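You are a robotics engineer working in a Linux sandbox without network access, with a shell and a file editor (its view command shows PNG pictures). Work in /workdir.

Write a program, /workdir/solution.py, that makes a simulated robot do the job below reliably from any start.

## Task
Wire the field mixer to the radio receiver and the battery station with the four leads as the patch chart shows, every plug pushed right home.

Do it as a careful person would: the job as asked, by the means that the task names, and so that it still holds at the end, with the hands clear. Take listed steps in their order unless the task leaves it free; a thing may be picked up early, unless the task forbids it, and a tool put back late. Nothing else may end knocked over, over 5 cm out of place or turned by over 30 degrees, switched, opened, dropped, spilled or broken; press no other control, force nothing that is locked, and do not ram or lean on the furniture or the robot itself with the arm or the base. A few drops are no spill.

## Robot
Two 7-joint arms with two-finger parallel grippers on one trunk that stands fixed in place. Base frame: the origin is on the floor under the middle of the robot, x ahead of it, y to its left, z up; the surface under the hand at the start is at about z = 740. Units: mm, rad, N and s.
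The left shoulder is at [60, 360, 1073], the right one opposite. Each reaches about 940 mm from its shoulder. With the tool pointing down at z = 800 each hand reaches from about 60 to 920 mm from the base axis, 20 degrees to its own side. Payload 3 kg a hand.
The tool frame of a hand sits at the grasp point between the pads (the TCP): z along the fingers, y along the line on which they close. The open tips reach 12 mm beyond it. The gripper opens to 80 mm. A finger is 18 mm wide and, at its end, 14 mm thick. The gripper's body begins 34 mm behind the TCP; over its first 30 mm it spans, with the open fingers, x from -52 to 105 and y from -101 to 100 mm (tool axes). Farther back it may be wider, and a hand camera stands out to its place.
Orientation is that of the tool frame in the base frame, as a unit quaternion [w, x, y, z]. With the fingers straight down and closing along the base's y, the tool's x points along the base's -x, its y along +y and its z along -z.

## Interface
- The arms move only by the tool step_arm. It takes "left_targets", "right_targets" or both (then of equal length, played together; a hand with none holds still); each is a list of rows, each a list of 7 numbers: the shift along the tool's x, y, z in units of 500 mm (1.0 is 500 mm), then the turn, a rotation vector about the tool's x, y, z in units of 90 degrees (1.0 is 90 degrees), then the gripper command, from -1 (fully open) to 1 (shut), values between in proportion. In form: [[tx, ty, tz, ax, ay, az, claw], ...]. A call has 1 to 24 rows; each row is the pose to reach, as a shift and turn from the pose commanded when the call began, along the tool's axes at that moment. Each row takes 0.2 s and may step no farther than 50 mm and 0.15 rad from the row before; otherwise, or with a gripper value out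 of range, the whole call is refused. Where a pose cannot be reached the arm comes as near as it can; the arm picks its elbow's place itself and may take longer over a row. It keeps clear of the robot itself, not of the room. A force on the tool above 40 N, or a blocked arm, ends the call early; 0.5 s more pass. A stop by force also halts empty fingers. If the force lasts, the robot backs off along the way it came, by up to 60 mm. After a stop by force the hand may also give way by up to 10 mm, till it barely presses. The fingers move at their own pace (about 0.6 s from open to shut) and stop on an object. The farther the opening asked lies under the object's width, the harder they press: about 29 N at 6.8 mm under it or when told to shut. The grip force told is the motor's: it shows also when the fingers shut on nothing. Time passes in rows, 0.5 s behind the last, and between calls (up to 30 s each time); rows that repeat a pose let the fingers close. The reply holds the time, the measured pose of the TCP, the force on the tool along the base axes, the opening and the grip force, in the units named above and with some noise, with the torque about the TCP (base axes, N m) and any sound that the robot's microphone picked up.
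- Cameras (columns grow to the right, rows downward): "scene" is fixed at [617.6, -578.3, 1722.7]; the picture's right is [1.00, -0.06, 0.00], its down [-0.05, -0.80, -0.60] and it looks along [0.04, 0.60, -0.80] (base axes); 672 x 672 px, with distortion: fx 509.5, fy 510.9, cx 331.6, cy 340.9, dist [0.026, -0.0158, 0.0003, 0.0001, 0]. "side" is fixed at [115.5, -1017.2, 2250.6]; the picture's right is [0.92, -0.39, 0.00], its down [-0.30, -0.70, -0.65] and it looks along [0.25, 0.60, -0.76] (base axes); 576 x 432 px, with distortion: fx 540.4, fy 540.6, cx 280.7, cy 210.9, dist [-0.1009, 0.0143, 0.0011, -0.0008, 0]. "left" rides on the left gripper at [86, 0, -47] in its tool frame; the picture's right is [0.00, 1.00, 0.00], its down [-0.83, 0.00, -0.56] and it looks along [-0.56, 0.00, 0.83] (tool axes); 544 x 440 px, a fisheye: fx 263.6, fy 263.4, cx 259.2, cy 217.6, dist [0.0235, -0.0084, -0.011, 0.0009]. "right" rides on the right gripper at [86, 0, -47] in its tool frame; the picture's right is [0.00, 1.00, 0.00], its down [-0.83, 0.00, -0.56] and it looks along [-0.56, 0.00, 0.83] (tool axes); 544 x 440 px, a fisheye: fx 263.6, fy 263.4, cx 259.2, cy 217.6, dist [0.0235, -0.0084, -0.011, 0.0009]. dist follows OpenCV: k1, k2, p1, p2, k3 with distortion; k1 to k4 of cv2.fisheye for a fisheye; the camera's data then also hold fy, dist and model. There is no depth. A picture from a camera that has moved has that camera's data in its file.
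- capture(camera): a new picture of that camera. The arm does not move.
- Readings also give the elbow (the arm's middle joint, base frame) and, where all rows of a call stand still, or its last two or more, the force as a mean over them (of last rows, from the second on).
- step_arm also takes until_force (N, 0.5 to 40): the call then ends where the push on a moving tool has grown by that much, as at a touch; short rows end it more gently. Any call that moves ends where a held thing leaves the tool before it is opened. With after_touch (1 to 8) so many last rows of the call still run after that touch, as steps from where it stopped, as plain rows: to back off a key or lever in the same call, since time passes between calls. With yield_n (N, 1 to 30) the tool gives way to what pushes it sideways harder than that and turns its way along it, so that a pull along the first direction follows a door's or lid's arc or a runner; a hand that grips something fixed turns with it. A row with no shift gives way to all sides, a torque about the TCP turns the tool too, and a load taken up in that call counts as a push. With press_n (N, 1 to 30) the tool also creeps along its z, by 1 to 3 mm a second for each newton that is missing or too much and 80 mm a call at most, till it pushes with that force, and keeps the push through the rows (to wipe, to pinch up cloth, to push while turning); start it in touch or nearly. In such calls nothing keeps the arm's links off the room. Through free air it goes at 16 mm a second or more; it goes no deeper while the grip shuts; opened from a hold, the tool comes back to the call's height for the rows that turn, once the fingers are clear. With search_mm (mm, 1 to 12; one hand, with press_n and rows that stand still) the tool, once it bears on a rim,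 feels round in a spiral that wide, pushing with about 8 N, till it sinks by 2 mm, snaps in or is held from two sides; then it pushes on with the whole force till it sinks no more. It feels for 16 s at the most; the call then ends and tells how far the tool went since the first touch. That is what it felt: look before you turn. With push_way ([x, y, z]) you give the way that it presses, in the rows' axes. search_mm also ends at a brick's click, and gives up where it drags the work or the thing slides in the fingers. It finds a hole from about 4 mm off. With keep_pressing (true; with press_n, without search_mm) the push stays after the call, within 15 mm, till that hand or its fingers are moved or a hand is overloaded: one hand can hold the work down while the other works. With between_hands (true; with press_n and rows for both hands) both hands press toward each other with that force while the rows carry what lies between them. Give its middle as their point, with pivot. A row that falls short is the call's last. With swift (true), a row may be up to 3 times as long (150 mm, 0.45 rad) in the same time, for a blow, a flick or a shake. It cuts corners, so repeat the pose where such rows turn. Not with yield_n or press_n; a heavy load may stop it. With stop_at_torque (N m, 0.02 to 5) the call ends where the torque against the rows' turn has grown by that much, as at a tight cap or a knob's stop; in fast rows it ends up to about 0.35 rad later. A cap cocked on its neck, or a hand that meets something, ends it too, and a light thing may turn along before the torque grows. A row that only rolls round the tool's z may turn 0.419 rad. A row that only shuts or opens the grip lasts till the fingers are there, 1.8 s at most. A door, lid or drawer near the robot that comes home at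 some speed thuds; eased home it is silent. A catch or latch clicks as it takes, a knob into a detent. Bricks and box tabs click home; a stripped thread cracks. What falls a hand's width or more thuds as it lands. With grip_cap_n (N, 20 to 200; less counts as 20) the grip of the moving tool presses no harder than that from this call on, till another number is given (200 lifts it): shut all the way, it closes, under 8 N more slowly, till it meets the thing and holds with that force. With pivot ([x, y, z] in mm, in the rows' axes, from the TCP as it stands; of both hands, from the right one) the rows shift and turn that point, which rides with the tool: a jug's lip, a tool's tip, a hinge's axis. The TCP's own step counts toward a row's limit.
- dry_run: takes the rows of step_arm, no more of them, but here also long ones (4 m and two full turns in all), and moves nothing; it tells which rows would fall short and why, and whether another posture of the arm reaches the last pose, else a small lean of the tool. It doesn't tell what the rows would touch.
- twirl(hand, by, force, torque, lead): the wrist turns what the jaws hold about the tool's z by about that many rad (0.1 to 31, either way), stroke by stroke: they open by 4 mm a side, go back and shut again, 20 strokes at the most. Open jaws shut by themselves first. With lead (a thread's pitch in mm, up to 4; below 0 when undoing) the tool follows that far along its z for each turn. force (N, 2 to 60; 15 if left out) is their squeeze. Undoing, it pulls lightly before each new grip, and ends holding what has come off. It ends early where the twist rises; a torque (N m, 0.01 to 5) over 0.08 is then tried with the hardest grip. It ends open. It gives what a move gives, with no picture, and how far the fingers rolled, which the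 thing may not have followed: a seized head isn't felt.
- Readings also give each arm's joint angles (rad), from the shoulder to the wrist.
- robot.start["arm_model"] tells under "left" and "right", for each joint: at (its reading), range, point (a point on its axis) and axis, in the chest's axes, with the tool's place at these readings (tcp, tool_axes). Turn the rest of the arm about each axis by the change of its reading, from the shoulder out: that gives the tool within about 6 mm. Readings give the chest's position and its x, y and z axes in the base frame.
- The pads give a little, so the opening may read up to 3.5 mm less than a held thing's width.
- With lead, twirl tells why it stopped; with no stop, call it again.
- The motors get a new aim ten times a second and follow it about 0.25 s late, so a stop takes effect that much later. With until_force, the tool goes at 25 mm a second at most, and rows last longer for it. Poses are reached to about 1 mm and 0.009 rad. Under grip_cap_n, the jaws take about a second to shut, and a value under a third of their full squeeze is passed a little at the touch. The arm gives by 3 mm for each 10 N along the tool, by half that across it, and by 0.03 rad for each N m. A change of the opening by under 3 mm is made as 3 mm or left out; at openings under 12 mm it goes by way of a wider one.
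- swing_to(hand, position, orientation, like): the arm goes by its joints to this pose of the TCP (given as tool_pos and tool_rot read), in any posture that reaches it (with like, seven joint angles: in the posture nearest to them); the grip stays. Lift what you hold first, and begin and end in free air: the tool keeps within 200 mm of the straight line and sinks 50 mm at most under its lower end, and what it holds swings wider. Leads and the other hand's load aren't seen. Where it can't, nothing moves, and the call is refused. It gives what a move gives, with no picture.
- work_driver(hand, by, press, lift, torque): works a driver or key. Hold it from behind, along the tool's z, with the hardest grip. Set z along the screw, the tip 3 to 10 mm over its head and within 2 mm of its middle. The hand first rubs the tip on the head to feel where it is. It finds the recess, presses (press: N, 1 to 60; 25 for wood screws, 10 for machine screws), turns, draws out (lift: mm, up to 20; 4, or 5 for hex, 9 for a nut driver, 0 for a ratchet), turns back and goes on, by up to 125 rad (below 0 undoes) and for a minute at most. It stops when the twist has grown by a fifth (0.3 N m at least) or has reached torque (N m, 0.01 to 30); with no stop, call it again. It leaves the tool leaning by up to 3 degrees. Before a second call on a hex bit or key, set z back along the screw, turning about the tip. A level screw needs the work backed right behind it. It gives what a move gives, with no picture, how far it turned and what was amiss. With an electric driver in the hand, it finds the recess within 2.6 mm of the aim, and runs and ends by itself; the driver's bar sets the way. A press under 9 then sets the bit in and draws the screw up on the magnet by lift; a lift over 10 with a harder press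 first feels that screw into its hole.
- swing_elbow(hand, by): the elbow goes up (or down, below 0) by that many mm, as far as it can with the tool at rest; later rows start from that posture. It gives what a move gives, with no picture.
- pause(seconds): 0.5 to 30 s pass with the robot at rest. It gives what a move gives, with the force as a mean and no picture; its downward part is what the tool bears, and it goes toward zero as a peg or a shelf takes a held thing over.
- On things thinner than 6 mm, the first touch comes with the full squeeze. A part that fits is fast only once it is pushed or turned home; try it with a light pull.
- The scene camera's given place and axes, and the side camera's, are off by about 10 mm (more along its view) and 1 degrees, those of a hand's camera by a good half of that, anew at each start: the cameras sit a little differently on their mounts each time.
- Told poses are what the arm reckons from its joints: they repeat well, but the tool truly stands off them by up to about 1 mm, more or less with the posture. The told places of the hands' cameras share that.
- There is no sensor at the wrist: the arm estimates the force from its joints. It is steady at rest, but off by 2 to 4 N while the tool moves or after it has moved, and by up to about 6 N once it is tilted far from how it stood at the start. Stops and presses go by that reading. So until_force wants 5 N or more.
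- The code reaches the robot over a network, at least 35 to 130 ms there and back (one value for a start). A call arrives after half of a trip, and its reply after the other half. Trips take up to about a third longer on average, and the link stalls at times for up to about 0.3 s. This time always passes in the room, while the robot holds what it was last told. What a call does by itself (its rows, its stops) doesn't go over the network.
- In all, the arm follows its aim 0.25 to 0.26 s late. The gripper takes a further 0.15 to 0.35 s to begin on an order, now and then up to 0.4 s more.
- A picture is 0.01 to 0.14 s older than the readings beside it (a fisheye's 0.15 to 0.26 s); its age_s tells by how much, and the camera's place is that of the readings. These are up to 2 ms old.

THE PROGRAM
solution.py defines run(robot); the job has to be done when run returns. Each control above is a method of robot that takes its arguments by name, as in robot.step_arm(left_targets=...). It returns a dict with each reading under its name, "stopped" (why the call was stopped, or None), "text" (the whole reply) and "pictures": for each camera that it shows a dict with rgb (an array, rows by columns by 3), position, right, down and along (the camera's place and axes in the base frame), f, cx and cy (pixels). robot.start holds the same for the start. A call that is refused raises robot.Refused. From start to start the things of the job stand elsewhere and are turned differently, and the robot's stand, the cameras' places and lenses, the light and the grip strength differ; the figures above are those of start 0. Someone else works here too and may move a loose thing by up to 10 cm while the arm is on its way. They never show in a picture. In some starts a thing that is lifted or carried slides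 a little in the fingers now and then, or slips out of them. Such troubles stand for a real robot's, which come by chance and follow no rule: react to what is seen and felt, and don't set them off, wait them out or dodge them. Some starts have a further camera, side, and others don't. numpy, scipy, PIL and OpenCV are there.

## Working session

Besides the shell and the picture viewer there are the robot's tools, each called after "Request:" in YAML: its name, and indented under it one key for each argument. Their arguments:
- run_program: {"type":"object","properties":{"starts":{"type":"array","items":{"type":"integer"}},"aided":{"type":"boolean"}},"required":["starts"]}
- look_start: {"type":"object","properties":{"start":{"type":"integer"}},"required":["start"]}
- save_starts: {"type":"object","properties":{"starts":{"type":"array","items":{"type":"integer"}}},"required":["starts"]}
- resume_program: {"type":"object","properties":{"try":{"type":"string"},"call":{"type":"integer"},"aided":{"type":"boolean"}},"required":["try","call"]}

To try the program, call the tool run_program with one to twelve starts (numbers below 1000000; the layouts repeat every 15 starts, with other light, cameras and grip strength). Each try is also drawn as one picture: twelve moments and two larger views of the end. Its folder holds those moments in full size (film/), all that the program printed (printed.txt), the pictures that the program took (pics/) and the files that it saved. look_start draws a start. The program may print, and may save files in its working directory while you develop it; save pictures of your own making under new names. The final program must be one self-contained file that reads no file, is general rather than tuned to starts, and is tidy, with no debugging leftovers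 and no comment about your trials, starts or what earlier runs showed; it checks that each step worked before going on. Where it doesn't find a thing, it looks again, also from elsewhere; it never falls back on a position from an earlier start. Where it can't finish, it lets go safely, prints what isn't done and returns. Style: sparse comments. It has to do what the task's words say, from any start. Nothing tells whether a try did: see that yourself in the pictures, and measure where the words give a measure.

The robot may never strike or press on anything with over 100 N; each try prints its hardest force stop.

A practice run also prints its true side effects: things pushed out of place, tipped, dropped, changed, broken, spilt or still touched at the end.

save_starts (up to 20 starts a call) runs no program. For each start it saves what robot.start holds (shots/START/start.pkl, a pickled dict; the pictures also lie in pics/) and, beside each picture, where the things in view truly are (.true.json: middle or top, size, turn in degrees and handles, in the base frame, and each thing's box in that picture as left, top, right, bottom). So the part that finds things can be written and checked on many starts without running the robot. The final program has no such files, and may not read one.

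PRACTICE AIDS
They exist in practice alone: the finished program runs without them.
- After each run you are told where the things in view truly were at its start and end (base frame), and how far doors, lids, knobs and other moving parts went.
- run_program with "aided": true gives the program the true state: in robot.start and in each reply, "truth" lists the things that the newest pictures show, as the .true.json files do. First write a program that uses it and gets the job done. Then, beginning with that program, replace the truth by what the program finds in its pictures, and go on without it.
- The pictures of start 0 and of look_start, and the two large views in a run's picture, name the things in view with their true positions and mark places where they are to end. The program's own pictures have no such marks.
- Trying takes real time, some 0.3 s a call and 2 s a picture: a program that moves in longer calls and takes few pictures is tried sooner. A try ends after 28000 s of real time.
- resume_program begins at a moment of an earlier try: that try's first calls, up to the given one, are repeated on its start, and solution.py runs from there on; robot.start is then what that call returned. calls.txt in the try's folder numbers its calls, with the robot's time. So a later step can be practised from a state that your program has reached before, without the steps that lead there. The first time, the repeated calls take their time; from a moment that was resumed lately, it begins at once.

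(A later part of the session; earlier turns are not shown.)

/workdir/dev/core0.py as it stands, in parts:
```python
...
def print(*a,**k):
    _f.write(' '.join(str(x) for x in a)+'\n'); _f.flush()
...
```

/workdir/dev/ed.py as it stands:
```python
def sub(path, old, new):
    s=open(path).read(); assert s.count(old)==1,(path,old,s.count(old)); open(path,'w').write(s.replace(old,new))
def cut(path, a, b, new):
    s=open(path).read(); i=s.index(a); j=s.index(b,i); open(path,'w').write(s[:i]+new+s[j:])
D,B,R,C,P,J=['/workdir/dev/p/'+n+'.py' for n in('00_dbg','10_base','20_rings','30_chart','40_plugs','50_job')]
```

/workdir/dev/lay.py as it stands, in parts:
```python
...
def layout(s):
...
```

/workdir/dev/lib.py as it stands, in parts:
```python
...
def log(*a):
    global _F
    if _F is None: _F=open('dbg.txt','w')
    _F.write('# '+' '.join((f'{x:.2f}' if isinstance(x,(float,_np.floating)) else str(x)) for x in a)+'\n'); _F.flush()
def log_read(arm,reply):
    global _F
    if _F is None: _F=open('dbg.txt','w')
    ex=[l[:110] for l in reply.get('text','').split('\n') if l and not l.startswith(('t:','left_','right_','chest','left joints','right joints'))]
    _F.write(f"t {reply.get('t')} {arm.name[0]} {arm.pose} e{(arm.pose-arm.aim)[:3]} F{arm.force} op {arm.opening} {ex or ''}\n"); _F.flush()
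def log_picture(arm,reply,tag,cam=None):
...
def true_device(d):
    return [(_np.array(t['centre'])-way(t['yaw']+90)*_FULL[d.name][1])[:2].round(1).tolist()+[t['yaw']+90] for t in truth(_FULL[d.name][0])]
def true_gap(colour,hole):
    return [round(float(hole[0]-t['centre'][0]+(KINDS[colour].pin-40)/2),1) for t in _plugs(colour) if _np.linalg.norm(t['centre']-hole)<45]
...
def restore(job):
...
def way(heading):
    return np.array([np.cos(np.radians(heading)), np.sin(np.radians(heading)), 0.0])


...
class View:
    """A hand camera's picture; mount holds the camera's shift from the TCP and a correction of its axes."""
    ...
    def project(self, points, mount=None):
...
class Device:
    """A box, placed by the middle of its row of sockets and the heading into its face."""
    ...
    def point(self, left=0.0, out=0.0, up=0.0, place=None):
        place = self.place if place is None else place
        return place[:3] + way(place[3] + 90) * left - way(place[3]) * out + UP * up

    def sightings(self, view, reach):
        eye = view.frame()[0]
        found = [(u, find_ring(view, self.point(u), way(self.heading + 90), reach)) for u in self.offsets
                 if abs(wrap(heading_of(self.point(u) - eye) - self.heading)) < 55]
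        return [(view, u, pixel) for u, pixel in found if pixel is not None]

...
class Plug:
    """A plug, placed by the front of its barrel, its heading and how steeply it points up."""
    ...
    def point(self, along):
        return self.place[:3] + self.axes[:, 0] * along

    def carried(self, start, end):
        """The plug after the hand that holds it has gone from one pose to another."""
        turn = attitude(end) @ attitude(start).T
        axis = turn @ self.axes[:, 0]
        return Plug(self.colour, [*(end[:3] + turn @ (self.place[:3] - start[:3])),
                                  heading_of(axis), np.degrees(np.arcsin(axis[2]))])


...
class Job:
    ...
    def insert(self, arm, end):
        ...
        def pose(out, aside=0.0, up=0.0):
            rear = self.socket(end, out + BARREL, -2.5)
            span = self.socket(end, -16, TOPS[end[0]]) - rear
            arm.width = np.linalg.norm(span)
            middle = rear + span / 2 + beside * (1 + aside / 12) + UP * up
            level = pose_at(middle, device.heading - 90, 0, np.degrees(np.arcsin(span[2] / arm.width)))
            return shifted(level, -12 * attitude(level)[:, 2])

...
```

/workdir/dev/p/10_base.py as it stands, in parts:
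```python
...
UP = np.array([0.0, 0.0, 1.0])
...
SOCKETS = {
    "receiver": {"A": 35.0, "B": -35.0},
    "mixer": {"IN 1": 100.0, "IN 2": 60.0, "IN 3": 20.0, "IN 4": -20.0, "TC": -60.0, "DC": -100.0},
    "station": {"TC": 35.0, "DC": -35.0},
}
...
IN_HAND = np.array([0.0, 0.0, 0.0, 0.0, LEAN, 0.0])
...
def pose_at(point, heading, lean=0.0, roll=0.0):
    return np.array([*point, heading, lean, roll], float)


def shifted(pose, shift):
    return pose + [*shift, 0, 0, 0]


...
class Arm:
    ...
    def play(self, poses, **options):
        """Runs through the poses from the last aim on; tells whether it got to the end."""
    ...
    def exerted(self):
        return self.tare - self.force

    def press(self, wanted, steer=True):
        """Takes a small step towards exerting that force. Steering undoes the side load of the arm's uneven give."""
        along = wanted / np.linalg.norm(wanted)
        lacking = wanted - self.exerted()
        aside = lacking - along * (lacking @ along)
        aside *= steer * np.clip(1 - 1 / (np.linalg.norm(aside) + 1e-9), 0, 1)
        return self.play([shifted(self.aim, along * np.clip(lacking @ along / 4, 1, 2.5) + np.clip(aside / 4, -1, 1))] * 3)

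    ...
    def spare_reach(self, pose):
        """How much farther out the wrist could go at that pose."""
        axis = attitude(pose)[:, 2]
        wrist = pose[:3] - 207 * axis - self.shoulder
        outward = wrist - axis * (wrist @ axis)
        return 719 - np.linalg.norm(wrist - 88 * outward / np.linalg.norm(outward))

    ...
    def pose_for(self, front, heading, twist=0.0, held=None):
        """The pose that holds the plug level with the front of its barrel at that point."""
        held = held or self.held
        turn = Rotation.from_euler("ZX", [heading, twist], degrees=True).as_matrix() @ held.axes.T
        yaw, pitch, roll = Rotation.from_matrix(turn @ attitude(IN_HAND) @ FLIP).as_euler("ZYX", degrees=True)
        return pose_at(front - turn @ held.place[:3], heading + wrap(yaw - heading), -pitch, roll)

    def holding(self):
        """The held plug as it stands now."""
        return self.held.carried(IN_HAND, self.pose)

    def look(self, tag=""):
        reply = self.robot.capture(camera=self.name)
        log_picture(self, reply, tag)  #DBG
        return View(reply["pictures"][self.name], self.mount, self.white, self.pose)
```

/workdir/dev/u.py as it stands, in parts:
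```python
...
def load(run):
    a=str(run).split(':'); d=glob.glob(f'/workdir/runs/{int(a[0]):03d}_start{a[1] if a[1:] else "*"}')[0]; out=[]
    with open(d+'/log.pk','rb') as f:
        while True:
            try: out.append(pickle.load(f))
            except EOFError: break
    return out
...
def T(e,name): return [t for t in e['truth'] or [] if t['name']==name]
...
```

```bash
cd /workdir/dev; cat > x.py <<'E'
from u import *
import lib; lib.log=lambda *a:None
FULL={'mixer':('field mixer',48.3),'receiver':('radio receiver',47.2),'station':('battery station',49.2)}
def go(run,arms):
  L=load(run); known={}
  for i,e in enumerate(L):
    for n,(full,d) in FULL.items():
        for t in T(e,full): known[n]=Device(n,[*(np.array(t['centre'])-way(t['yaw']+90)*d)[:2],790.8,t['yaw']+90])
    if e['cam'] in arms and e['tag'] in('panel','aim','check','cal'):
        m=[x for x in L if x['cam']==e['cam']][-1]
        v=View(e['pic'],m['mount'],m['white'],e['pose'])
        S=[(d.point(u),px) for d in known.values() for _,u,px in d.sightings(v,14)]
        if len(S)<3: continue
        P=np.array([s[0] for s in S]); Q=np.array([s[1] for s in S])
        f=least_squares(lambda x:(v.project(P-x)-Q).ravel(),np.zeros(3),loss='soft_l1')
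        print(run,i,e['tag'],e['cam'],e['pose'].round(0),len(S),f.x.round(1),np.abs(f.fun).mean().round(2))
go(sys.argv[1],sys.argv[2:])
E
python x.py 28 right left | head -24; python x.py 14:31 right
```

```text
28 14 panel right [567. 187. 890.  -3.  20.  -0.] 9 [ 1.  -2.3 -1.7] 0.68
28 15 aim right [654. 153. 791.  -5.   8.  10.] 4 [ 0.7 -2.  -1.9] 0.22
28 17 check right [705. 152. 866.  -3.  18.   0.] 7 [-0.1 -2.5 -1.4] 0.36
28 22 panel right [569. 150. 891.  -3.  20.  -0.] 9 [0.5 1.7 3.4] 0.45
28 23 aim right [643. 108. 791.  -4.   8.   5.] 6 [0.7 1.7 4.8] 0.19
28 25 check right [692. 106. 866.  -4.  18.  -0.] 8 [-1.   1.7  4.9] 0.35
28 28 panel right [558. -21. 891.  -3.  20.   0.] 8 [-1.   1.9  4.2] 0.26
28 31 check right [682. -77. 866.  -3.  18.   0.] 3 [0.1 1.5 4.6] 0.25
28 34 panel left [553. -24. 891.  -3.  20.   0.] 8 [ 0.5 -0.4  0.1] 0.11
28 35 aim left [641.  -4. 789.  -3.   8.  -0.] 4 [ 1.5 -0.5 -0.1] 0.21
28 37 check left [693.  -7. 867.  -2.  18.  -0.] 5 [ 0.9 -1.   0.3] 0.62
28 42 panel left [582. 486. 890.  -3.  20.  -0.] 6 [ 4.9 -4.4 -1.8] 0.22
28 43 aim left [665. 436. 788.  -3.   8.   0.] 4 [ 4.8 -4.8 -0.8] 0.26
28 44 check left [715. 433. 866.  -3.  18.   0.] 4 [ 3.7 -4.1 -1.2] 0.72
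28 50 check left [715. 433. 866.  -3.  18.  -0.] 4 [ 3.6 -3.9 -1.3] 0.66
28 56 check left [716. 433. 866.  -3.  18.  -0.] 4 [ 3.3 -3.9 -1.2] 0.64
28 62 check left [716. 433. 867.  -3.  18.   0.] 4 [ 3.2 -3.9 -1.4] 0.61
28 68 check left [716. 433. 865.  -3.  18.   0.] 4 [ 3.4 -4.2 -1.8] 0.68
28 70 check left [716. 432. 866.  -3.  18.   0.] 4 [ 3.4 -4.6 -1.7] 0.8
28 73 panel left [566. 222. 891.  -4.  20.   0.] 8 [ 3.5 -0.6 -1. ] 0.68
28 74 aim left [656. 230. 787.  -3.   8.   0.] 3 [-0.3  0.7  0.5] 0.16
28 75 check left [706. 227. 866.  -2.  18.   0.] 6 [0.3 0.2 0.5] 0.35
28 80 panel left [585. 484. 890.  -2.  20.  -0.] 5 [ 6.9 -5.2 -2.3] 0.47
28 81 aim left [668. 504. 788.  -2.   8.   0.] 3 [ 5.5 -5.5 -0.8] 0.29
14:31 10 panel right [517. -17. 920.  -4.  20.  -0.] 8 [-0.  -0.7 -0.6] 0.16
14:31 11 cal right [573.  -6. 902.  -6.   8.   0.] 8 [ 0.2 -1.  -1. ] 0.15
14:31 12 cal right [620.  42. 849. -38.   0.  -0.] 6 [-0.5 -1.2 -0.8] 0.06
14:31 13 cal right [624. -18. 860.  -3.  10.  22.] 5 [-0.3 -1.4 -0.6] 0.13
14:31 14 cal right [634. -19. 852.  -2.  28.   0.] 6 [-0.5 -1.3 -0.9] 0.32
14:31 15 cal right [624. -18. 862.  -3.  10. -22.] 5 [ 0.2 -1.4 -1.1] 0.23
14:31 16 cal right [611. -77. 854.  32.  -0.  -0.] 3 [ 1.  -1.1 -0.6] 0.15
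14:31 17 cal right [653. -18. 841.  -3.  -5.   0.] 4 [ 0.3 -1.7 -1.1] 0.23
14:31 18 cal right [664. -19. 806.  -3.   8.  -0.] 5 [ 0.1 -1.3 -1. ] 0.34
14:31 37 panel right [558. -21. 892.  -3.  20.  -0.] 8 [-0.5 -1.1 -2.2] 0.4
14:31 38 aim right [640. -72. 788.  -4.   8.  -0.] 3 [-0.7 -1.  -2.1] 0.46
14:31 39 check right [691. -76. 867.  -3.  18.   0.] 3 [-1.6 -1.9 -1.2] 0.4
14:31 40 panel right [563. -29. 891.  -1.  20.  -0.] 8 [-0.9 -1.5 -2.5] 0.43
14:31 41 check right [698. -60. 866.  -1.  18.   0.] 3 [-1.7 -1.8 -1.1] 0.38
14:31 68 panel right [563. -42. 891.  -1.  20.  -0.] 7 [-0.9 -1.5 -2.3] 0.43
14:31 69 aim right [647.  -8. 791.  -1.   7.  -0.] 5 [-1.  -1.4 -2.4] 0.38
14:31 70 check right [698. -10. 867.  -2.  18.  -0.] 4 [-1.6 -1.5 -1. ] 0.4
14:31 71 check right [702.  -7. 866.  -2.  18.   0.] 4 [-1.5 -1.3 -1. ] 0.39
14:31 72 check right [702.  -7. 867.  -2.  18.   0.] 4 [-1.2 -1.  -1.6] 0.41
14:31 73 check right [702.  -7. 866.  -3.  18.  -0.] 4 [-1.2 -0.9 -1.6] 0.42
14:31 74 check right [703.  -6. 867.  -3.  18.   0.] 4 [-1.9 -1.4 -1.5] 0.4
14:31 141 check right [704. -32. 867.  -6.  18.  -0.] 5 [ 0.  -1.4 -2.4] 0.38
14:31 142 panel right [588. -16. 890.  -7.  20.  -0.] 7 [ 0.  -1.2 -2.3] 0.45
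14:31 143 check right [724. -12. 867.  -8.  18.   0.] 5 [-0.1 -1.7 -2.1] 0.4
14:31 157 panel right [586. -25. 892.  -8.  20.  -0.] 7 [-0.2 -0.4 -1.8] 0.46
14:31 158 aim right [665. -60. 790.  -7.   5.   0.] 3 [ 0.8 -0.8 -2.4] 0.43
14:31 159 check right [717. -67. 867.  -7.  18.   0.] 4 [ 0.4 -0.2 -2.8] 0.43
```

```bash
cd /workdir/dev; python u.py 28 1.1 3 12 13 16 20 21 24; ls ../runs/028_start31/pics | head -5; cat ../runs/028_start31/pics/$(ls ../runs/028_start31/pics | grep json | head -1) | head -c 700
```

```text
053_right.json
053_right.png
055_right.json
055_right.png
068_right.json
{"position": [572.1, -13.7, 841.4], "right": [0.0582, 0.9983, -0.0001], "down": [0.7415, -0.0432, 0.6697], "along": [0.6685, -0.039, -0.7428], "f": 263.6, "cx": 259.2, "cy": 217.6, "fy": 263.4, "dist": [0.0235, -0.0084, -0.011, 0.0009], "model": "fisheye", "age_s": 0.193}
```

View /workdir/dev/a.png

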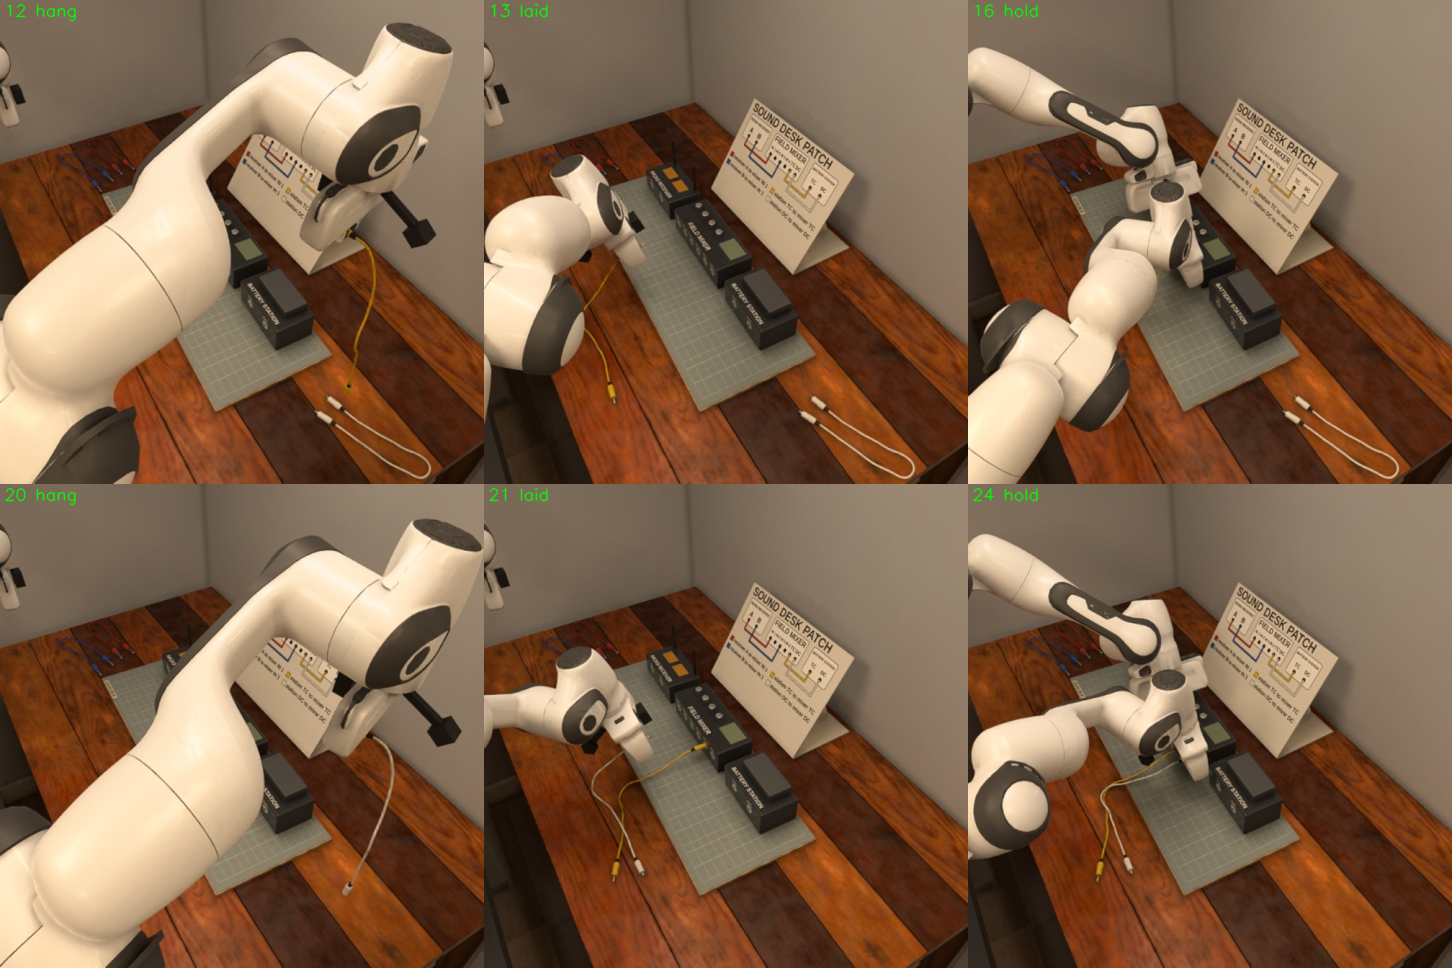

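```bash
cd /workdir/dev; cat t_x.py; echo ------; cat t_y.py | head -40; echo -----; cat lay.py | head -30
```

```text
def _state(self, arm, end, hole, tag):
    arm.look(tag)
    c = "red"
    return [(np.round(t['centre'], 1).tolist(), t['tilt']) for t in _plugs(c) if np.linalg.norm(t['centre'] - hole) < 60], true_device(self.devices[end[0]])
def push(self, arm, end, hole):
    heading, pin = self.devices[end[0]].heading, arm.held.kind.pin
    inward = way(heading)
    arm.aim = arm.pose
    at = lambda d: arm.pose_for(hole + inward * (d - pin), heading)
    depth = lambda: (arm.holding().place[:3] - hole) @ inward + pin
    arm.play([at(d) for d in range(-1, 18, 2)] + [at(17)] * 2)
    for d in np.arange(18, 42, 1.0):
        arm.play([at(d)] * 3)
        snap = "snap" in arm.text
        log("push", d, depth(), arm.force, snap, arm.stopped, *_state(self, arm, end, hole, "push"))
        if snap: break
    arm.play([at(depth())] * 3)
    log("rest", depth(), arm.force)
    for d in np.arange(depth() - 2, 10, -1.5):
        arm.play([at(d)] * 3)
        log("pull", d, depth(), arm.force, arm.stopped, *_state(self, arm, end, hole, "push"))
    raise SystemExit
Job.push = push
def run(robot):
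    job = restore(Job(robot))
    arm = job.left
    arm.width = 0
    arm.held = Plug("red", [20.96, 0, -6.14, 0, 0])
    arm.go(shifted(arm.pose, [-40, 0, 0]), step=10)
    job.insert(arm, ("mixer", "IN 3"))
------
def _state(self, arm, end, hole, tag):
    arm.look(tag)
    c = self.colour_of(end)
    return [(np.round(t['centre'], 1).tolist(), t['tilt']) for t in _plugs(c) if np.linalg.norm(t['centre'] - hole) < 60], true_device(self.devices[end[0]])
TOPS = {"receiver": 26.0, "mixer": 30.0, "station": 34.0}
def push(self, arm, end, hole):
    heading, pin = self.devices[end[0]].heading, arm.held.kind.pin
    inward, left = way(heading), way(heading + 90)
    arm.aim = arm.pose
    at = lambda d: arm.pose_for(hole + inward * (d - pin), heading)
    depth = lambda: (arm.holding().place[:3] - hole) @ inward + pin
    stall = {10: 5, 14: 8, 30: 19}[pin]
    arm.play([at(d) for d in np.arange(-1, stall + 4, 1.0)] + [at(stall + 3.5)] * 2)
    log("first", depth(), arm.force)
    gap = pin - stall
    arm.play([at(depth() - 0.5)] * 2)
    self.let_go(arm)
    top = TOPS[end[0]]
    def pinch(gap, aside=0, up=0):
        front = hole + inward * 12 + UP * top
        rear = hole - inward * (gap + BARREL) - UP * 2.5
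        span = front - rear
        tilt = np.degrees(np.arcsin(span[2] / np.linalg.norm(span)))
        pose = pose_at((front + rear) / 2 + left * arm.side * (11.3 + aside) + UP * up, heading - 90 * arm.side, 0, tilt * arm.side)
        arm.width = np.linalg.norm(span)
        return shifted(pose, -12 * attitude(pose)[:, 2])
    arm.go(pinch(gap + 4, 5, 45), step=20)
    arm.go(pinch(gap + 4, 5, 3), step=10, settle=1)
    log(_state(self, arm, end, hole, "ready"))
    arm.go(pinch(gap + 4, 0, 3), settle=2)
    log(_state(self, arm, end, hole, "ready"))
    arm.move(pinch(gap + 4, 0, -6), step=0.7, until_force=5)
    touch = arm.pose[2] - pinch(gap + 4)[2]
    log("touch", touch, arm.force, arm.stopped[:50])
    for g in np.arange(gap + 4, -14, -4):
        aim = pinch(g, 0, touch - 7)
        arm.play([aim] * 4)
        snap = "snap" in arm.text
        log("pinch", g, arm.width - arm.opening, arm.force, (arm.pose - aim)[:3], snap, arm.stopped, *_state(self, arm, end, hole, "pinch"))
        if snap: break
-----
from u import *
import json,pickle
lib.log_read=lambda *a:None
def layout(s):
    st=pickle.load(open(f'/workdir/shots/{s}/start.pkl','rb')); tr={}
    for f in glob.glob(f'/workdir/shots/{s}/**/*.true.json',recursive=True):
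        j=json.load(open(f))
        for t in (j if isinstance(j,list) else j.get('things',j.get('truth'))): tr[t['name']]=t
    class R: start=st
    D={}
    for n,(full,h) in lib._FULL.items():
        if full in tr:
            t=tr[full]; D[n]=Device(n,[*(np.array(t['centre'])-way(t['yaw']+90)*h)[:2],791,t['yaw']+90])
    k=next(iter(D),None)
    for n in lib._FULL:
        if k and n not in D: D[n]=Device(n,[*D[k].point(DEVICE_OFFSETS[n]-DEVICE_OFFSETS[k]),D[k].heading])
    return Arm(R,'left'),Arm(R,'right'),D
```

```bash
cd /workdir/dev; python - <<'E'
from ed import *
sub(D,"op {arm.opening} {ex or ''}","op {arm.opening} q{_np.degrees(reply[arm.name+'_joint angles']).round().astype(int).tolist()} {ex or ''}")
sub(D,"and not l.startswith(('t:',","and not l.startswith(('t:','stops so far',")
E
cat > t_x.py <<'E'
def drive(self, arm, end, hole):
    dev = self.devices[end[0]]; inward = way(dev.heading)
    def state(tag):
        arm.look(tag)
        d = np.array(true_device(dev)[0]); face = Device(dev.name, [d[0], d[1], hole[2], d[2]]).point(SOCKETS[end[0]][end[1]])
        log(tag, "hand", (hole - arm.holding().place[:3]) @ inward, "true gap", true_gap("red", face), d, arm.exerted())
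    def step(d, n=1, **o):
        p = shifted(arm.aim, inward * d); arm.play([p] * n, **o)
    def to_stall():
        for _ in range(12):
            if arm.exerted() @ inward > 8.5: break
            arm.press(inward * 9.5, steer=arm.exerted() @ inward > 3.5)
        arm.play([pose_at(arm.pose[:3], *arm.aim[3:])] * 2)
    def pull(d):
        start = arm.aim
        for k in np.arange(3, d + 1, 3):
            arm.play([shifted(start, -inward * k)] * 2)
            log("push pull", k, arm.exerted())
    def slow(limit, down=0.0, twist=0.0):
        x0 = arm.pose[:3] @ inward; base = arm.aim.copy(); peak = 0
        for k in range(14):
            if twist:
                rows = []
                for j, s in enumerate((1, 0, -1, 0)):
                    front = arm.held.carried(IN_HAND, base).place[:3] + inward * (0.4 * (j + 1) + 1.6 * k + 2) + way(dev.heading + 90) * 0
                    rows.append(arm.pose_for(front, dev.heading, twist * s))
                arm.play(rows + rows[-1:])
            else:
                wanted = inward * limit - UP * down
                lacking = wanted - arm.exerted(); aside = lacking - inward * (lacking @ inward)
                arm.play([shifted(arm.aim, inward * 1.0 + np.clip(aside / 4, -1, 1))] * 3)
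            log("push", arm.pose[:3] @ inward - x0, arm.exerted(), "snap" in arm.text)
            peak = max(peak, arm.exerted() @ inward)
            if "snap" in arm.text or arm.pose[:3] @ inward - x0 > 13: break
        log("peak", peak, "snap" in arm.text)
        arm.play([pose_at(arm.pose[:3], *arm.aim[3:])] * 2)
    def brisk(back, over):
        start = arm.aim
        arm.play([shifted(start, -inward * back)] * 3)
        arm.play([shifted(start, inward * (11.5 + over))] + [shifted(start, inward * 14)] * 2)
        log("brisk", (arm.pose - start)[:3], arm.exerted(), "snap" in arm.text, (arm.stopped or "")[:80])
        arm.play([pose_at(arm.pose[:3], *arm.aim[3:])] * 2)
    state("stall")
    for name, f in (("brisk 8 5", lambda: brisk(8, 5)), ("slow", lambda: slow(16)), ("down6", lambda: slow(16, 6)), ("brisk 0 10", lambda: brisk(0, 10)), ("twist", lambda: slow(16, 0, 7)), ("brisk 8 15", lambda: brisk(8, 15))):
        log("-----", name)
        f(); state("after")
        pull(18); to_stall(); state("stall")
    raise SystemExit
Job.drive = drive
def run(robot):
    job = restore(Job(robot))
    arm = job.left
    arm.width = 0
    arm.held = Plug("red", [20.96, 0, -6.14, 0, 0])
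    arm.go(shifted(arm.pose, [-40, 0, 0]), step=10)
    job.insert(arm, ("receiver", "A"))
E
python build.py debug 14:31 41 t_x.py
```

```text
(no output)
```

Request:
resume_program:
  try: "015_start31"
  call: 66
  aided: true

```text
start 31: the program ran to its end; ended at 308 s after 191 calls; force stops 0; side effects: wr red lead a is still touched; picture: runs/029_start31/film.png
truly, at the start (base frame, mm): red lead middle [669.0, 849.0, 743.0]; red plug middle [667.0, 717.0, 747.0], turned 4.0 degrees; red plug middle [708.0, 722.0, 747.0], turned 8.0 degrees; blue lead middle [572.0, 807.0, 743.0]; blue plug middle [581.0, 667.0, 747.0], turned 4.0 degrees; blue plug middle [628.0, 695.0, 747.0], turned 7.0 degrees; yellow lead middle [882.0, -381.0, 743.0]; yellow plug middle [896.0, -257.0, 746.0], turned 165.0 degrees; yellow plug middle [936.0, -268.0, 746.0], turned 165.0 degrees; white lead middle [790.0, -412.0, 743.0]; white plug middle [724.0, -308.0, 746.0], turned -157.0 degrees; white plug middle [763.0, -292.0, 746.0], turned -157.0 degrees
truly, at the end (base frame, mm): red lead middle [591.0, 434.0, 758.0]; red plug middle [783.0, 511.0, 794.0], turned 60.0 degrees; red plug middle [388.0, 353.0, 747.0], turned 117.0 degrees; blue lead middle [572.0, 807.0, 743.0]; blue plug middle [581.0, 667.0, 747.0], turned 4.0 degrees; blue plug middle [628.0, 695.0, 747.0], turned 7.0 degrees; yellow lead middle [882.0, -381.0, 743.0]; yellow plug middle [896.0, -257.0, 746.0], turned 165.0 degrees; yellow plug middle [936.0, -268.0, 746.0], turned 165.0 degrees; white lead middle [790.0, -412.0, 743.0]; white plug middle [724.0, -308.0, 746.0], turned -157.0 degrees; white plug middle [763.0, -292.0, 746.0], turned -157.0 degrees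; radio receiver middle [853.0, 463.0, 827.0], turned -98.0 degrees; field mixer middle [790.0, 204.0, 793.0], turned -93.0 degrees; work board middle [705.0, 208.0, 745.0], turned -93.0 degrees; patch chart middle [1023.0, 240.0, 873.0], turned -89.0 degrees
```

```bash
cd /workdir/runs/029_start31; grep '^#' dbg.txt | grep -v -e '# pic' -e 'push pull' | cut -c1-150 | sed -n 14,140p
```

```text
# push 11.11 2.13 9.07 [ 9.2  2.4 -1.2] [ 2.12 -0.27 -0.34] False 
# push 11.00 3.02 9.53 [ 9.6  1.2 -1.4] [ 3.   -0.6  -0.14] False 
# push 10.60 3.62 11.16 [11.2  0.5 -1.9] [ 3.59 -0.88 -0.05] False 
# stall hand 10.49 true gap [11.7] [753.9 461.5  -3. ] [2.6 0.5 0.6]
# ----- brisk 8 5
# brisk [ 9.6   2.22 -1.3 ] [13.5 -2.8 -3.6] False 
# after hand 0.76 true gap [11.1] [761.  463.1  -5. ] [ 2.5 -0.9 -2.1]
# stall hand 4.25 true gap [14.1] [761.  463.1  -5. ] [-1.6 -0.4 -0.2]
# ----- slow
# push 0.10 [ 2.8  0.4 -1.5] False
# push 0.10 [ 4.8  0.  -0.4] False
# push 0.10 [ 7.6 -0.4 -0.8] False
# push 0.19 [ 9.5  0.8 -1.5] False
# push 0.58 [11.3 -0.1 -1.7] False
# push 1.46 [11.5 -0.9  0.1] False
# push 2.16 [11.7 -1.6 -0.6] False
# push 3.33 [12.  -1.3 -1.3] False
# push 3.54 [14.5 -1.9 -2. ] False
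# push 5.21 [11.6 -1.   1.1] False
# push 6.69 [11.2 -1.3 -0.6] False
# push 6.79 [11.3 -1.1 -0.4] False
# push 8.09 [10.  -1.   1.2] False
# push 8.19 [13.  -1.7 -1.1] False
# peak 14.58 False
# after hand -3.96 true gap [13.8] [768.1 464.9  -6. ] [-2.3 -0.2  0.2]
# stall hand -1.31 true gap [15.1] [767.  465.1  -5. ] [0.6 1.  0.5]
# ----- down6
# push 0.00 [ 3.3 -0.2 -0.4] False
# push 0.39 [ 7.1  1.  -3. ] False
# push 0.49 [ 7.5 -0.3 -4.7] False
# push 0.49 [12.4  0.8 -5.9] False
# push 0.59 [15.7  0.3 -8.3] False
# push 0.79 [17.7 -0.4 -7.4] False
# push 1.47 [17.7 -1.3 -6.5] False
# push 1.77 [18.2 -1.7 -5.5] False
# push 3.66 [17.2 -2.8 -4.1] False
# push 3.75 [21.1 -1.  -6.8] False
# push 5.54 [18.  -1.6 -5.8] False
# push 6.93 [14.9 -0.9 -4.6] False
# push 7.03 [18.5 -1.6 -6.8] False
# push 8.62 [15.  -0.9 -4.5] False
# peak 21.12 False
# after hand -9.89 true gap [13.8] [773.1 464.9  -6. ] [-1.9  0.4  1.2]
# stall hand -8.26 true gap [14.1] [773.  465.1  -5. ] [-1.1 -0.2 -0.8]
# ----- brisk 0 10
# brisk [14.5  0.7 -0.1] [-3.8 -2.2  0.5] False 
# after hand -22.71 true gap [14.8] [787.1 465.9  -6. ] [-0.6 -0.4 -0.7]
# stall hand -20.28 true gap [15.1] [786.  466.1  -5. ] [-3.4  1.2  0.9]
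# ----- twist
# push 1.50 [ 4.5  0.8 -2.3] False
# push 1.79 [ 7.   1.1 -1.9] False
# push 2.67 [10.2 -0.5 -2.7] False
# push 3.65 [15.4 -1.  -4.2] False
# push 5.04 [14.3 -0.4 -2.4] False
# push 6.84 [11.9 -1.2 -2.1] False
# push 8.32 [15.5 -2.1 -3.8] False
# push 9.63 [14.7 -0.6 -4.5] False
# push 11.56 [11.8  0.1 -3.2] False
# push 13.23 [11.7 -0.3 -3.1] False
# peak 15.59 False
# after hand -33.53 true gap [12.8] [794.1 466.9  -6. ] [-2.   0.7  2.6]
# stall hand -27.28 true gap [19.5] [794.2 468.8  -7. ] [-0.4 -0.2  0.7]
# ----- brisk 8 15
# brisk [12.9  2.7  0.1] [-0.1 -4.   2.1] False 
# after hand -39.94 true gap [20.9] [805.4 470.4  -9. ] [-1.2 -0.2  2.8]
# stall hand -37.27 true gap [23.2] [806.3 469.6  -8. ] [-0.3  0.6  2.8]
```

```bash
cd /workdir/dev; cat > t_x.py <<'E'
VARIANTS = ["twist", "down", "swift"]
def drive(self, arm, end, hole):
    dev = self.devices[end[0]]; inward = way(dev.heading)
    def state(tag):
        arm.look(tag)
        d = np.array(true_device(dev)[0]); face = Device(dev.name, [d[0], d[1], hole[2], d[2]]).point(SOCKETS[end[0]][end[1]])
        log(tag, "hand", (hole - arm.holding().place[:3]) @ inward, "true gap", true_gap("red", face), d, arm.exerted(), "snap" in arm.text, (arm.stopped or "")[:60])
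        return d
    def gap(): return (hole - arm.holding().place[:3]) @ inward
    d0 = state("stall"); name = VARIANTS.pop(0); log("-----", name)
    if name == "twist":
        for k in range(7):
            for _ in range(4):
                if arm.exerted() @ inward > 9.5: break
                arm.press(inward * 10.5, steer=arm.exerted() @ inward > 3.5)
            log("load", gap(), arm.exerted())
            front = arm.held.carried(IN_HAND, arm.aim).place[:3]
            arm.play([arm.pose_for(front, dev.heading, t) for t in (5, 10, 15, 10, 5, 0, -5, -10, -15, -10, -5, 0, 0)])
            d = state("twisted")
            if "snap" in arm.text or gap() < 1 or np.linalg.norm(d - d0) > 4: break
    if name == "down":
        for k in range(16):
            wanted = inward * 18 - UP * 7
            lacking = wanted - arm.exerted(); aside = lacking - inward * (lacking @ inward)
            arm.play([shifted(arm.aim, inward * 0.8 + np.clip(aside / 4, -1, 1))] * 3)
            log("down", gap(), arm.exerted())
            if gap() < 5: break
        state("down")
    if name == "swift":
        start = arm.aim
        arm.play([shifted(start, -inward * 12)] * 3)
        arm.play([shifted(start, inward * 30)] + [shifted(start, inward * 12)] * 2, swift=True)
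        state("swift")
    arm.play([pose_at(arm.pose[:3], *arm.aim[3:])] * 2)
    for _ in range(20):
        if gap() > 38: break
        arm.press(-inward * 12, steer=gap() < 28)
    arm.go(shifted(arm.pose, -inward * 30))
Job.drive = drive
def run(robot):
    job = restore(Job(robot))
    arm = job.left
    arm.width = 0
    arm.held = Plug("red", [20.96, 0, -6.14, 0, 0])
    arm.go(shifted(arm.pose, [-40, 0, 0]), step=10)
    while VARIANTS:
        job.insert(arm, ("receiver", "A"))
E
python build.py debug 14:31 41 t_x.py
```

```text
(no output)
```

Request:
resume_program:
  try: "015_start31"
  call: 66
  aided: true

```text
start 31: the program ran to its end; ended at 280 s after 154 calls; force stops 0; side effects: wr red lead a is still touched; picture: runs/030_start31/film.png
truly, at the start (base frame, mm): red lead middle [669.0, 849.0, 743.0]; red plug middle [667.0, 717.0, 747.0], turned 4.0 degrees; red plug middle [708.0, 722.0, 747.0], turned 8.0 degrees; blue lead middle [572.0, 807.0, 743.0]; blue plug middle [581.0, 667.0, 747.0], turned 4.0 degrees; blue plug middle [628.0, 695.0, 747.0], turned 7.0 degrees; yellow lead middle [882.0, -381.0, 743.0]; yellow plug middle [896.0, -257.0, 746.0], turned 165.0 degrees; yellow plug middle [936.0, -268.0, 746.0], turned 165.0 degrees; white lead middle [790.0, -412.0, 743.0]; white plug middle [724.0, -308.0, 746.0], turned -157.0 degrees; white plug middle [763.0, -292.0, 746.0], turned -157.0 degrees
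truly, at the end (base frame, mm): red lead middle [545.0, 413.0, 755.0]; red plug middle [682.0, 509.0, 790.0], turned 131.0 degrees; red plug middle [366.0, 337.0, 747.0], turned 116.0 degrees; blue lead middle [572.0, 807.0, 743.0]; blue plug middle [581.0, 667.0, 747.0], turned 4.0 degrees; blue plug middle [628.0, 695.0, 747.0], turned 7.0 degrees; yellow lead middle [882.0, -381.0, 743.0]; yellow plug middle [896.0, -257.0, 746.0], turned 165.0 degrees; yellow plug middle [936.0, -268.0, 746.0], turned 165.0 degrees; white lead middle [790.0, -412.0, 743.0]; white plug middle [724.0, -308.0, 746.0], turned -157.0 degrees; white plug middle [763.0, -292.0, 746.0], turned -157.0 degrees; radio receiver middle [818.0, 457.0, 826.0], turned -96.0 degrees; work board middle [704.0, 208.0, 745.0], turned -93.0 degrees; field mixer middle [789.0, 204.0, 793.0], turned -93.0 degrees; patch chart middle [1023.0, 240.0, 873.0], turned -89.0 degrees
```

```bash
cd /workdir/runs/030_start31; grep '^#' dbg.txt | grep -v -e '# pic' -e '# push' | cut -c1-150
```

```text
# dev [751.62 465.57 790.77  -2.86] 2 [[753.9, 461.5, -3.0]]
# held [20.96  0.46 -6.01 -0.12  1.2 ] share 1.00 rise 0.76 tilt 0.20 12.40 [(array([ 0.54,  0.56, -0.04]), 90)]
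# hole [753.69 500.9  790.89] [0.01 0.15 0.11] [751.8  465.8  790.78  -3.08]
# stall hand 9.71 true gap [11.7] [753.9 461.5  -3. ] [ 4.5  2.  -0.7] False 
# ----- twist
# load 8.70 [ 9.5 -0.9 -0.6]
# twisted hand 6.43 true gap [10.3] [754.9 462.3  -4. ] [ 1.4 -2.   1.5] False 
# load 2.41 [ 6.4 -0.2  0.4]
# twisted hand 0.27 true gap [4.3] [754.9 462.3  -4. ] [-2.  -2.5  3.6] False 
# dev [752.65 466.72 790.78  -3.31] 2 [[754.9, 462.3, -4.0]]
# held [20.95  0.53 -5.72 -0.15  2.26] share 0.94 rise 1.60 tilt 1.26 12.40 [(array([-0.35,  0.09,  0.2 ]), 91)]
# hole [754.45 502.   790.6 ] [ 0.01  0.13 -0.17] [752.42 466.93 790.77  -3.31]
# stall hand 9.07 true gap [12.3] [754.9 462.3  -4. ] [ 4.9  2.1 -0.5] False 
# ----- down
# down 9.06 [ 6.1  2.5 -2.2]
# down 8.96 [ 9.8  2.1 -4.8]
# down 8.94 [11.5  0.1 -6.7]
# down 8.84 [14.2 -0.5 -7.3]
# down 8.77 [18.3  0.3 -8.6]
# down 8.48 [18.9 -0.9 -7.5]
# down 8.28 [19.3 -0.9 -7.8]
# down 7.40 [18.4 -1.1 -6.8]
# down 6.22 [19.1 -1.7 -5.9]
# down 6.12 [18.7 -1.8 -5.9]
# down 4.84 [18.9 -0.7 -6.5]
# down hand 4.84 true gap [12.1] [758.  463.1  -5. ] [18.9 -0.7 -6.5] False 
# dev [755.75 467.18 790.77  -3.91] 2 [[756.9, 462.3, -4.0]]
# held [20.92  0.51 -4.77 -0.3   4.14] share 1.00 rise 3.53 tilt 3.14 12.40 [(array([-0.28,  0.58,  0.6 ]), 93)]
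# hole [758.43 502.44 790.78] [0.01 0.13 0.  ] [755.8  467.41 790.77  -4.3 ]
# stall hand 10.17 true gap [12.3] [757.9 462.3  -4. ] [ 4.9 -0.5  0.3] False 
# ----- swift
# swift hand -3.23 true gap [15.8] [771.1 461.9  -6. ] [-1.6 -2.4  4. ] False 
```

```bash
cd /workdir/dev; cat > x.py <<'E'
from lay import *
import os
held=Plug("white",[22,0,-7,0,0])
for s in sorted(int(d) for d in os.listdir('/workdir/shots') if d.isdigit())[:15]:
    L,R,D=layout(s); row=[]
    for arm,n,k in ((L,'receiver','A'),(L,'receiver','B'),(L,'mixer','IN 1'),(L,'mixer','DC'),(R,'station','TC'),(R,'station','DC'),(L,'station','TC')):
        d=D[n]; row.append(f"{arm.name[0]}{n[0]}{k}:"+'/'.join(f"{arm.spare_reach(arm.pose_for(d.point(SOCKETS[n][k]),d.heading,t,held)):.0f}" for t in (-14,14)))
    print(s,D['mixer'].place.round(),' '.join(row))
E
python x.py; grep -n "def arm_for" -A8 old/p_ctx4/50_job.py; grep -n "def missing" -A12 old/p_ctx4/50_job.py; grep -n "def spread" -A16 old/p_ctx4/50_job.py
```

```text
0 [684. 209. 791.   2.] lrA:208/226 lrB:224/231 lmIN 1:230/219 lmDC:188/149 rsTC:97/141 rsDC:132/168 lsTC:138/87
42:    def arm_for(self, end):
43-        return self.right if end[0] == "station" else self.left
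44-
45-    def variation(self):
46-        """A number that changes with each setback, so that a new try differs from the last."""
47-        return (0, 1, -1)[self.setbacks % 3]
48-
49-    def travel(self, arm, pose, **options):
50-        """Goes up, across and down to the pose, with the other arm out of the way."""
426:    def missing(self):
427-        return [end for ends in self.wiring.values() for end in ends if not self.is_home(end)]
428-
429-    def wire(self, colour):
430-        for _ in range(10):
431-            ends = sorted((end for end in self.wiring[colour] if not self.is_home(end)),
432-                          key=lambda end: (end not in self.gaps, end[0] == "mixer"))
433-            if ends:
434-                self.attempt(self.advance, colour, ends[0], end=ends[0])
435-
436-
437-def run(robot):
438-    job = Job(robot)
212:    def spread(self, arm, end):
213-        """Lifts the lead clear of the others and lays its second plug on the table before the mixer."""
214-        left, heading = self.board.local(self.socket(end))[0], self.board.heading
215-        across = left - 200 * self.side_of(end)
216-        arm.go(arm.within_reach(pose_at([*arm.pose[:2], self.table + 500], arm.pose[3], LEAN), 25), step=35, eased=True)
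217-        outside(arm, "hang")  #DBG
218-        over = arm.within_reach(pose_at(self.spot(across, 195, 500), heading, LEAN), 25)
219-        arm.go(over, step=30, eased=True, settle=6)
220-        self.clues[arm.held.colour] = arm, over[:3] - way(heading) * 70
221-        self.check_grip(arm)
222-        arm.go(shifted(over, UP * -40), self.panel_pose(end), step=20)
223-        outside(arm, "laid"); log("laid", true_plugs(arm.held.colour), over[:3])  #DBG
224-
225-    def put_down(self, arm, end):
226-        """Lays the held plug on the table before its socket, where both hands reach it."""
227-        side, colour = self.side_of(end), arm.held.colour
228-        front = self.spot(self.board.local(self.socket(end))[0] - 20 * side, 240, arm.held.kind.radius)Traceback (most recent call last):
  File "/workdir/dev/x.py", line 7, in <module>
    d=D[n]; row.append(f"{arm.name[0]}{n[0]}{k}:"+'/'.join(f"{arm.spare_reach(arm.pose_for(d.point(SOCKETS[n][k]),d.heading,t,held)):.0f}" for t in (-14,14)))
      ~^^^
KeyError: 'receiver'
```

```bash
cd /workdir/dev; python - <<'E'
import json,glob
for s in range(15):
    tr={}
    for f in glob.glob(f'/workdir/shots/{s}/**/*.true.json',recursive=True):
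        j=json.load(open(f))
        for t in (j if isinstance(j,list) else j.get('things',j.get('truth'))): tr[(t['name'],tuple(t.get('centre') or t.get('top') or ()))]=t
    if s==0: print(sorted({k[0] for k in tr}))
    print(s,[(k[0][:6],[round(c) for c in k[1][:2]],t.get('yaw')) for k,t in sorted(tr.items()) if 'plug' in k[0] or 'table' in k[0]])
E
grep '^t' ../runs/030_start31/dbg.txt | sed -n '1,4p;22,26p' | cut -c1-200
```

```text
['battery station', 'blue lead', 'blue plug', 'field mixer', 'radio receiver', 'red lead', 'red plug', 'white lead', 'white plug', 'work board', 'yellow lead', 'yellow plug']
0 [('blue p', [537, 665], 32.0), ('blue p', [572, 688], 32.0), ('red pl', [650, 720], 24.0), ('red pl', [688, 738], 24.0), ('white ', [671, -294], 158.0), ('white ', [709, -310], 158.0), ('yellow', [849, -261], 173.0), ('yellow', [891, -267], 173.0)]
1 [('blue p', [581, 667], 4.0), ('blue p', [628, 695], 7.0), ('red pl', [667, 717], 4.0), ('red pl', [708, 722], 8.0), ('white ', [724, -308], -157.0), ('white ', [763, -292], -157.0), ('yellow', [896, -257], 165.0), ('yellow', [936, -268], 165.0)]
2 [('blue p', [525, 743], 5.0), ('blue p', [566, 748], 5.0), ('red pl', [700, 721], 36.0), ('red pl', [733, 747], 37.0), ('white ', [689, -212], -173.0), ('white ', [730, -207], -173.0), ('yellow', [851, -198], 175.0), ('yellow', [893, -202], 175.0)]
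3 [('blue p', [428, 710], -20.0), ('blue p', [468, 697], -20.0), ('red pl', [624, 783], 2.0), ('red pl', [666, 786], 2.0), ('white ', [690, -211], -147.0), ('white ', [728, -189], -55.0), ('yellow', [836, -161], 146.0), ('yellow', [870, -185], 147.0)]
4 [('blue p', [436, 571], 2.0), ('blue p', [478, 574], 2.0), ('red pl', [689, 697], 2.0), ('red pl', [731, 700], 2.0), ('white ', [642, -287], -177.0), ('white ', [684, -286], -177.0), ('yellow', [751, -291], -179.0), ('yellow', [793, -291], -179.0)]
5 [('blue p', [411, 695], 31.0), ('blue p', [447, 717], 31.0), ('red pl', [623, 733], 6.0), ('red pl', [665, 738], 6.0), ('white ', [730, -197], 2.0), ('white ', [772, -206], -1.0), ('yellow', [820, -188], 163.0), ('yellow', [862, -193], 162.0)]
6 [('blue p', [602, 738], 0.0), ('blue p', [644, 740], 2.0), ('red pl', [692, 737], 11.0), ('red pl', [733, 736], 17.0), ('white ', [658, -294], 172.0), ('white ', [699, -301], 172.0), ('yellow', [864, -276], 153.0), ('yellow', [901, -296], 153.0)]
7 [('blue p', [488, 749], 8.0), ('blue p', [530, 756], 8.0), ('red pl', [693, 773], 31.0), ('red pl', [729, 795], 31.0), ('white ', [672, -225], -167.0), ('white ', [713, -216], -167.0), ('yellow', [816, -225], -166.0), ('yellow', [857, -216], -166.0)]
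8 [('blue p', [492, 685], -15.0), ('blue p', [532, 675], -15.0), ('red pl', [749, 680], 18.0), ('red pl', [788, 694], 18.0), ('white ', [710, -278], 155.0), ('white ', [747, -296], 155.0), ('yellow', [804, -279], -180.0), ('yellow', [846, -280], -180.0)]
9 [('blue p', [498, 593], -4.0), ('blue p', [540, 591], -4.0), ('red pl', [705, 700], 26.0), ('red pl', [743, 720], 26.0), ('white ', [759, -234], 171.0), ('white ', [801, -241], 171.0), ('yellow', [841, -280], 166.0), ('yellow', [882, -291], 166.0)]
10 [('blue p', [489, 666], -33.0), ('blue p', [525, 644], -33.0), ('red pl', [675, 749], 20.0), ('red pl', [714, 765], 21.0), ('white ', [708, -188], -171.0), ('white ', [750, -182], -171.0), ('yellow', [799, -197], -152.0), ('yellow', [837, -179], -152.0)]
11 [('blue p', [416, 628], 4.0), ('blue p', [458, 632], 4.0), ('red pl', [701, 740], 11.0), ('red pl', [742, 749], 11.0), ('white ', [652, -299], -153.0), ('white ', [690, -280], -153.0), ('yellow', [784, -270], -175.0), ('yellow', [826, -268], -175.0)]
12 [('blue p', [506, 756], 2.0), ('blue p', [548, 758], 2.0), ('red pl', [712, 781], 18.0), ('red pl', [751, 795], 19.0), ('white ', [665, -178], -173.0), ('white ', [702, -174], -134.0), ('yellow', [763, -177], 150.0), ('yellow', [804, -233], 172.0)]
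13 [('blue p', [548, 778], 26.0), ('blue p', [585, 798], 27.0), ('red pl', [705, 761], 11.0), ('red pl', [746, 771], 11.0), ('white ', [686, -239], 178.0), ('white ', [728, -241], 178.0), ('yellow', [782, -207], 179.0), ('yellow', [824, -209], 179.0)]
14 [('blue p', [421, 737], -8.0), ('blue p', [462, 733], -8.0), ('red pl', [699, 697], 0.0), ('red pl', [741, 698], 0.0), ('white ', [727, -234], 172.0), ('white ', [768, -240], 172.0), ('yellow', [813, -211], -173.0), ('yellow', [855, -207], -173.0)]
t 102.5 l [699.8  504.7  796.6   -2.86   7.58  -0.16] e[699.8 504.7 796.6] F[ 1.6  1.2 -0.4] op 12.4 q[-36, 42, 24, 107, -27, 29, 1] ['taken']
t 102.5 r [ 400.   -480.   1050.7     0.23    0.34   -0.12] e[ 400.  -480.  1050.7] F[ 1.7  1.  -0.8] op 80.0 q[-38, -34, 18, 153, 12, 60, -29] ['taken']
t 102.5 l [699.8  504.7  796.6   -2.86   7.58  -0.16] e[ 299.8 -115.3 -253.4] F[ 1.6  1.2 -0.4] op 12.4 q[-36, 42, 24, 107, -27, 29, 1] ['taken']
t 102.5 r [ 400.   -480.   1050.7     0.23    0.34   -0.12] e[-263.21 -461.39  244.44] F[ 1.7  1.  -0.8] op 80.0 q[-38, -34, 18, 153, 12, 60, -29] ['taken']
t 127.1 l [722.7  502.6  797.3   -2.75   7.57  -0.05] e[-2.58  1.47 -0.28] F[-11.9   1.5   1. ] op 12.4 q[-33, 45, 22, 101, -25, 31, 0] 
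t 128.3 l [723.1  502.7  797.3   -2.75   7.45  -0.05] e[-3.18  1.63 -0.29] F[-12.4   1.9   1.5] op 12.4 q[-33, 45, 22, 101, -25, 31, 0] 
t 129.3 l [723.1  502.9  797.1   -2.99   7.8   -0.03] e[-0.5   0.23 -0.2 ] F[-6.  -0.2  1.1] op 12.4 q[-34, 45, 22, 101, -25, 31, -1] 
t 130.5 l [723.2  502.9  797.1   -2.99   7.8   -0.03] e[-1.91  0.63 -0.3 ] F[-9.1  0.3  2.2] op 12.4 q[-33, 45, 22, 101, -25, 31, -1] 
t 131.7 l [722.9  502.8  797.4   -2.87   7.58  -0.04] e[-3.19  0.88 -0.28] F[-10.4   1.    1.2] op 12.4 q[-33, 45, 22, 101, -25, 31, -1] 
```

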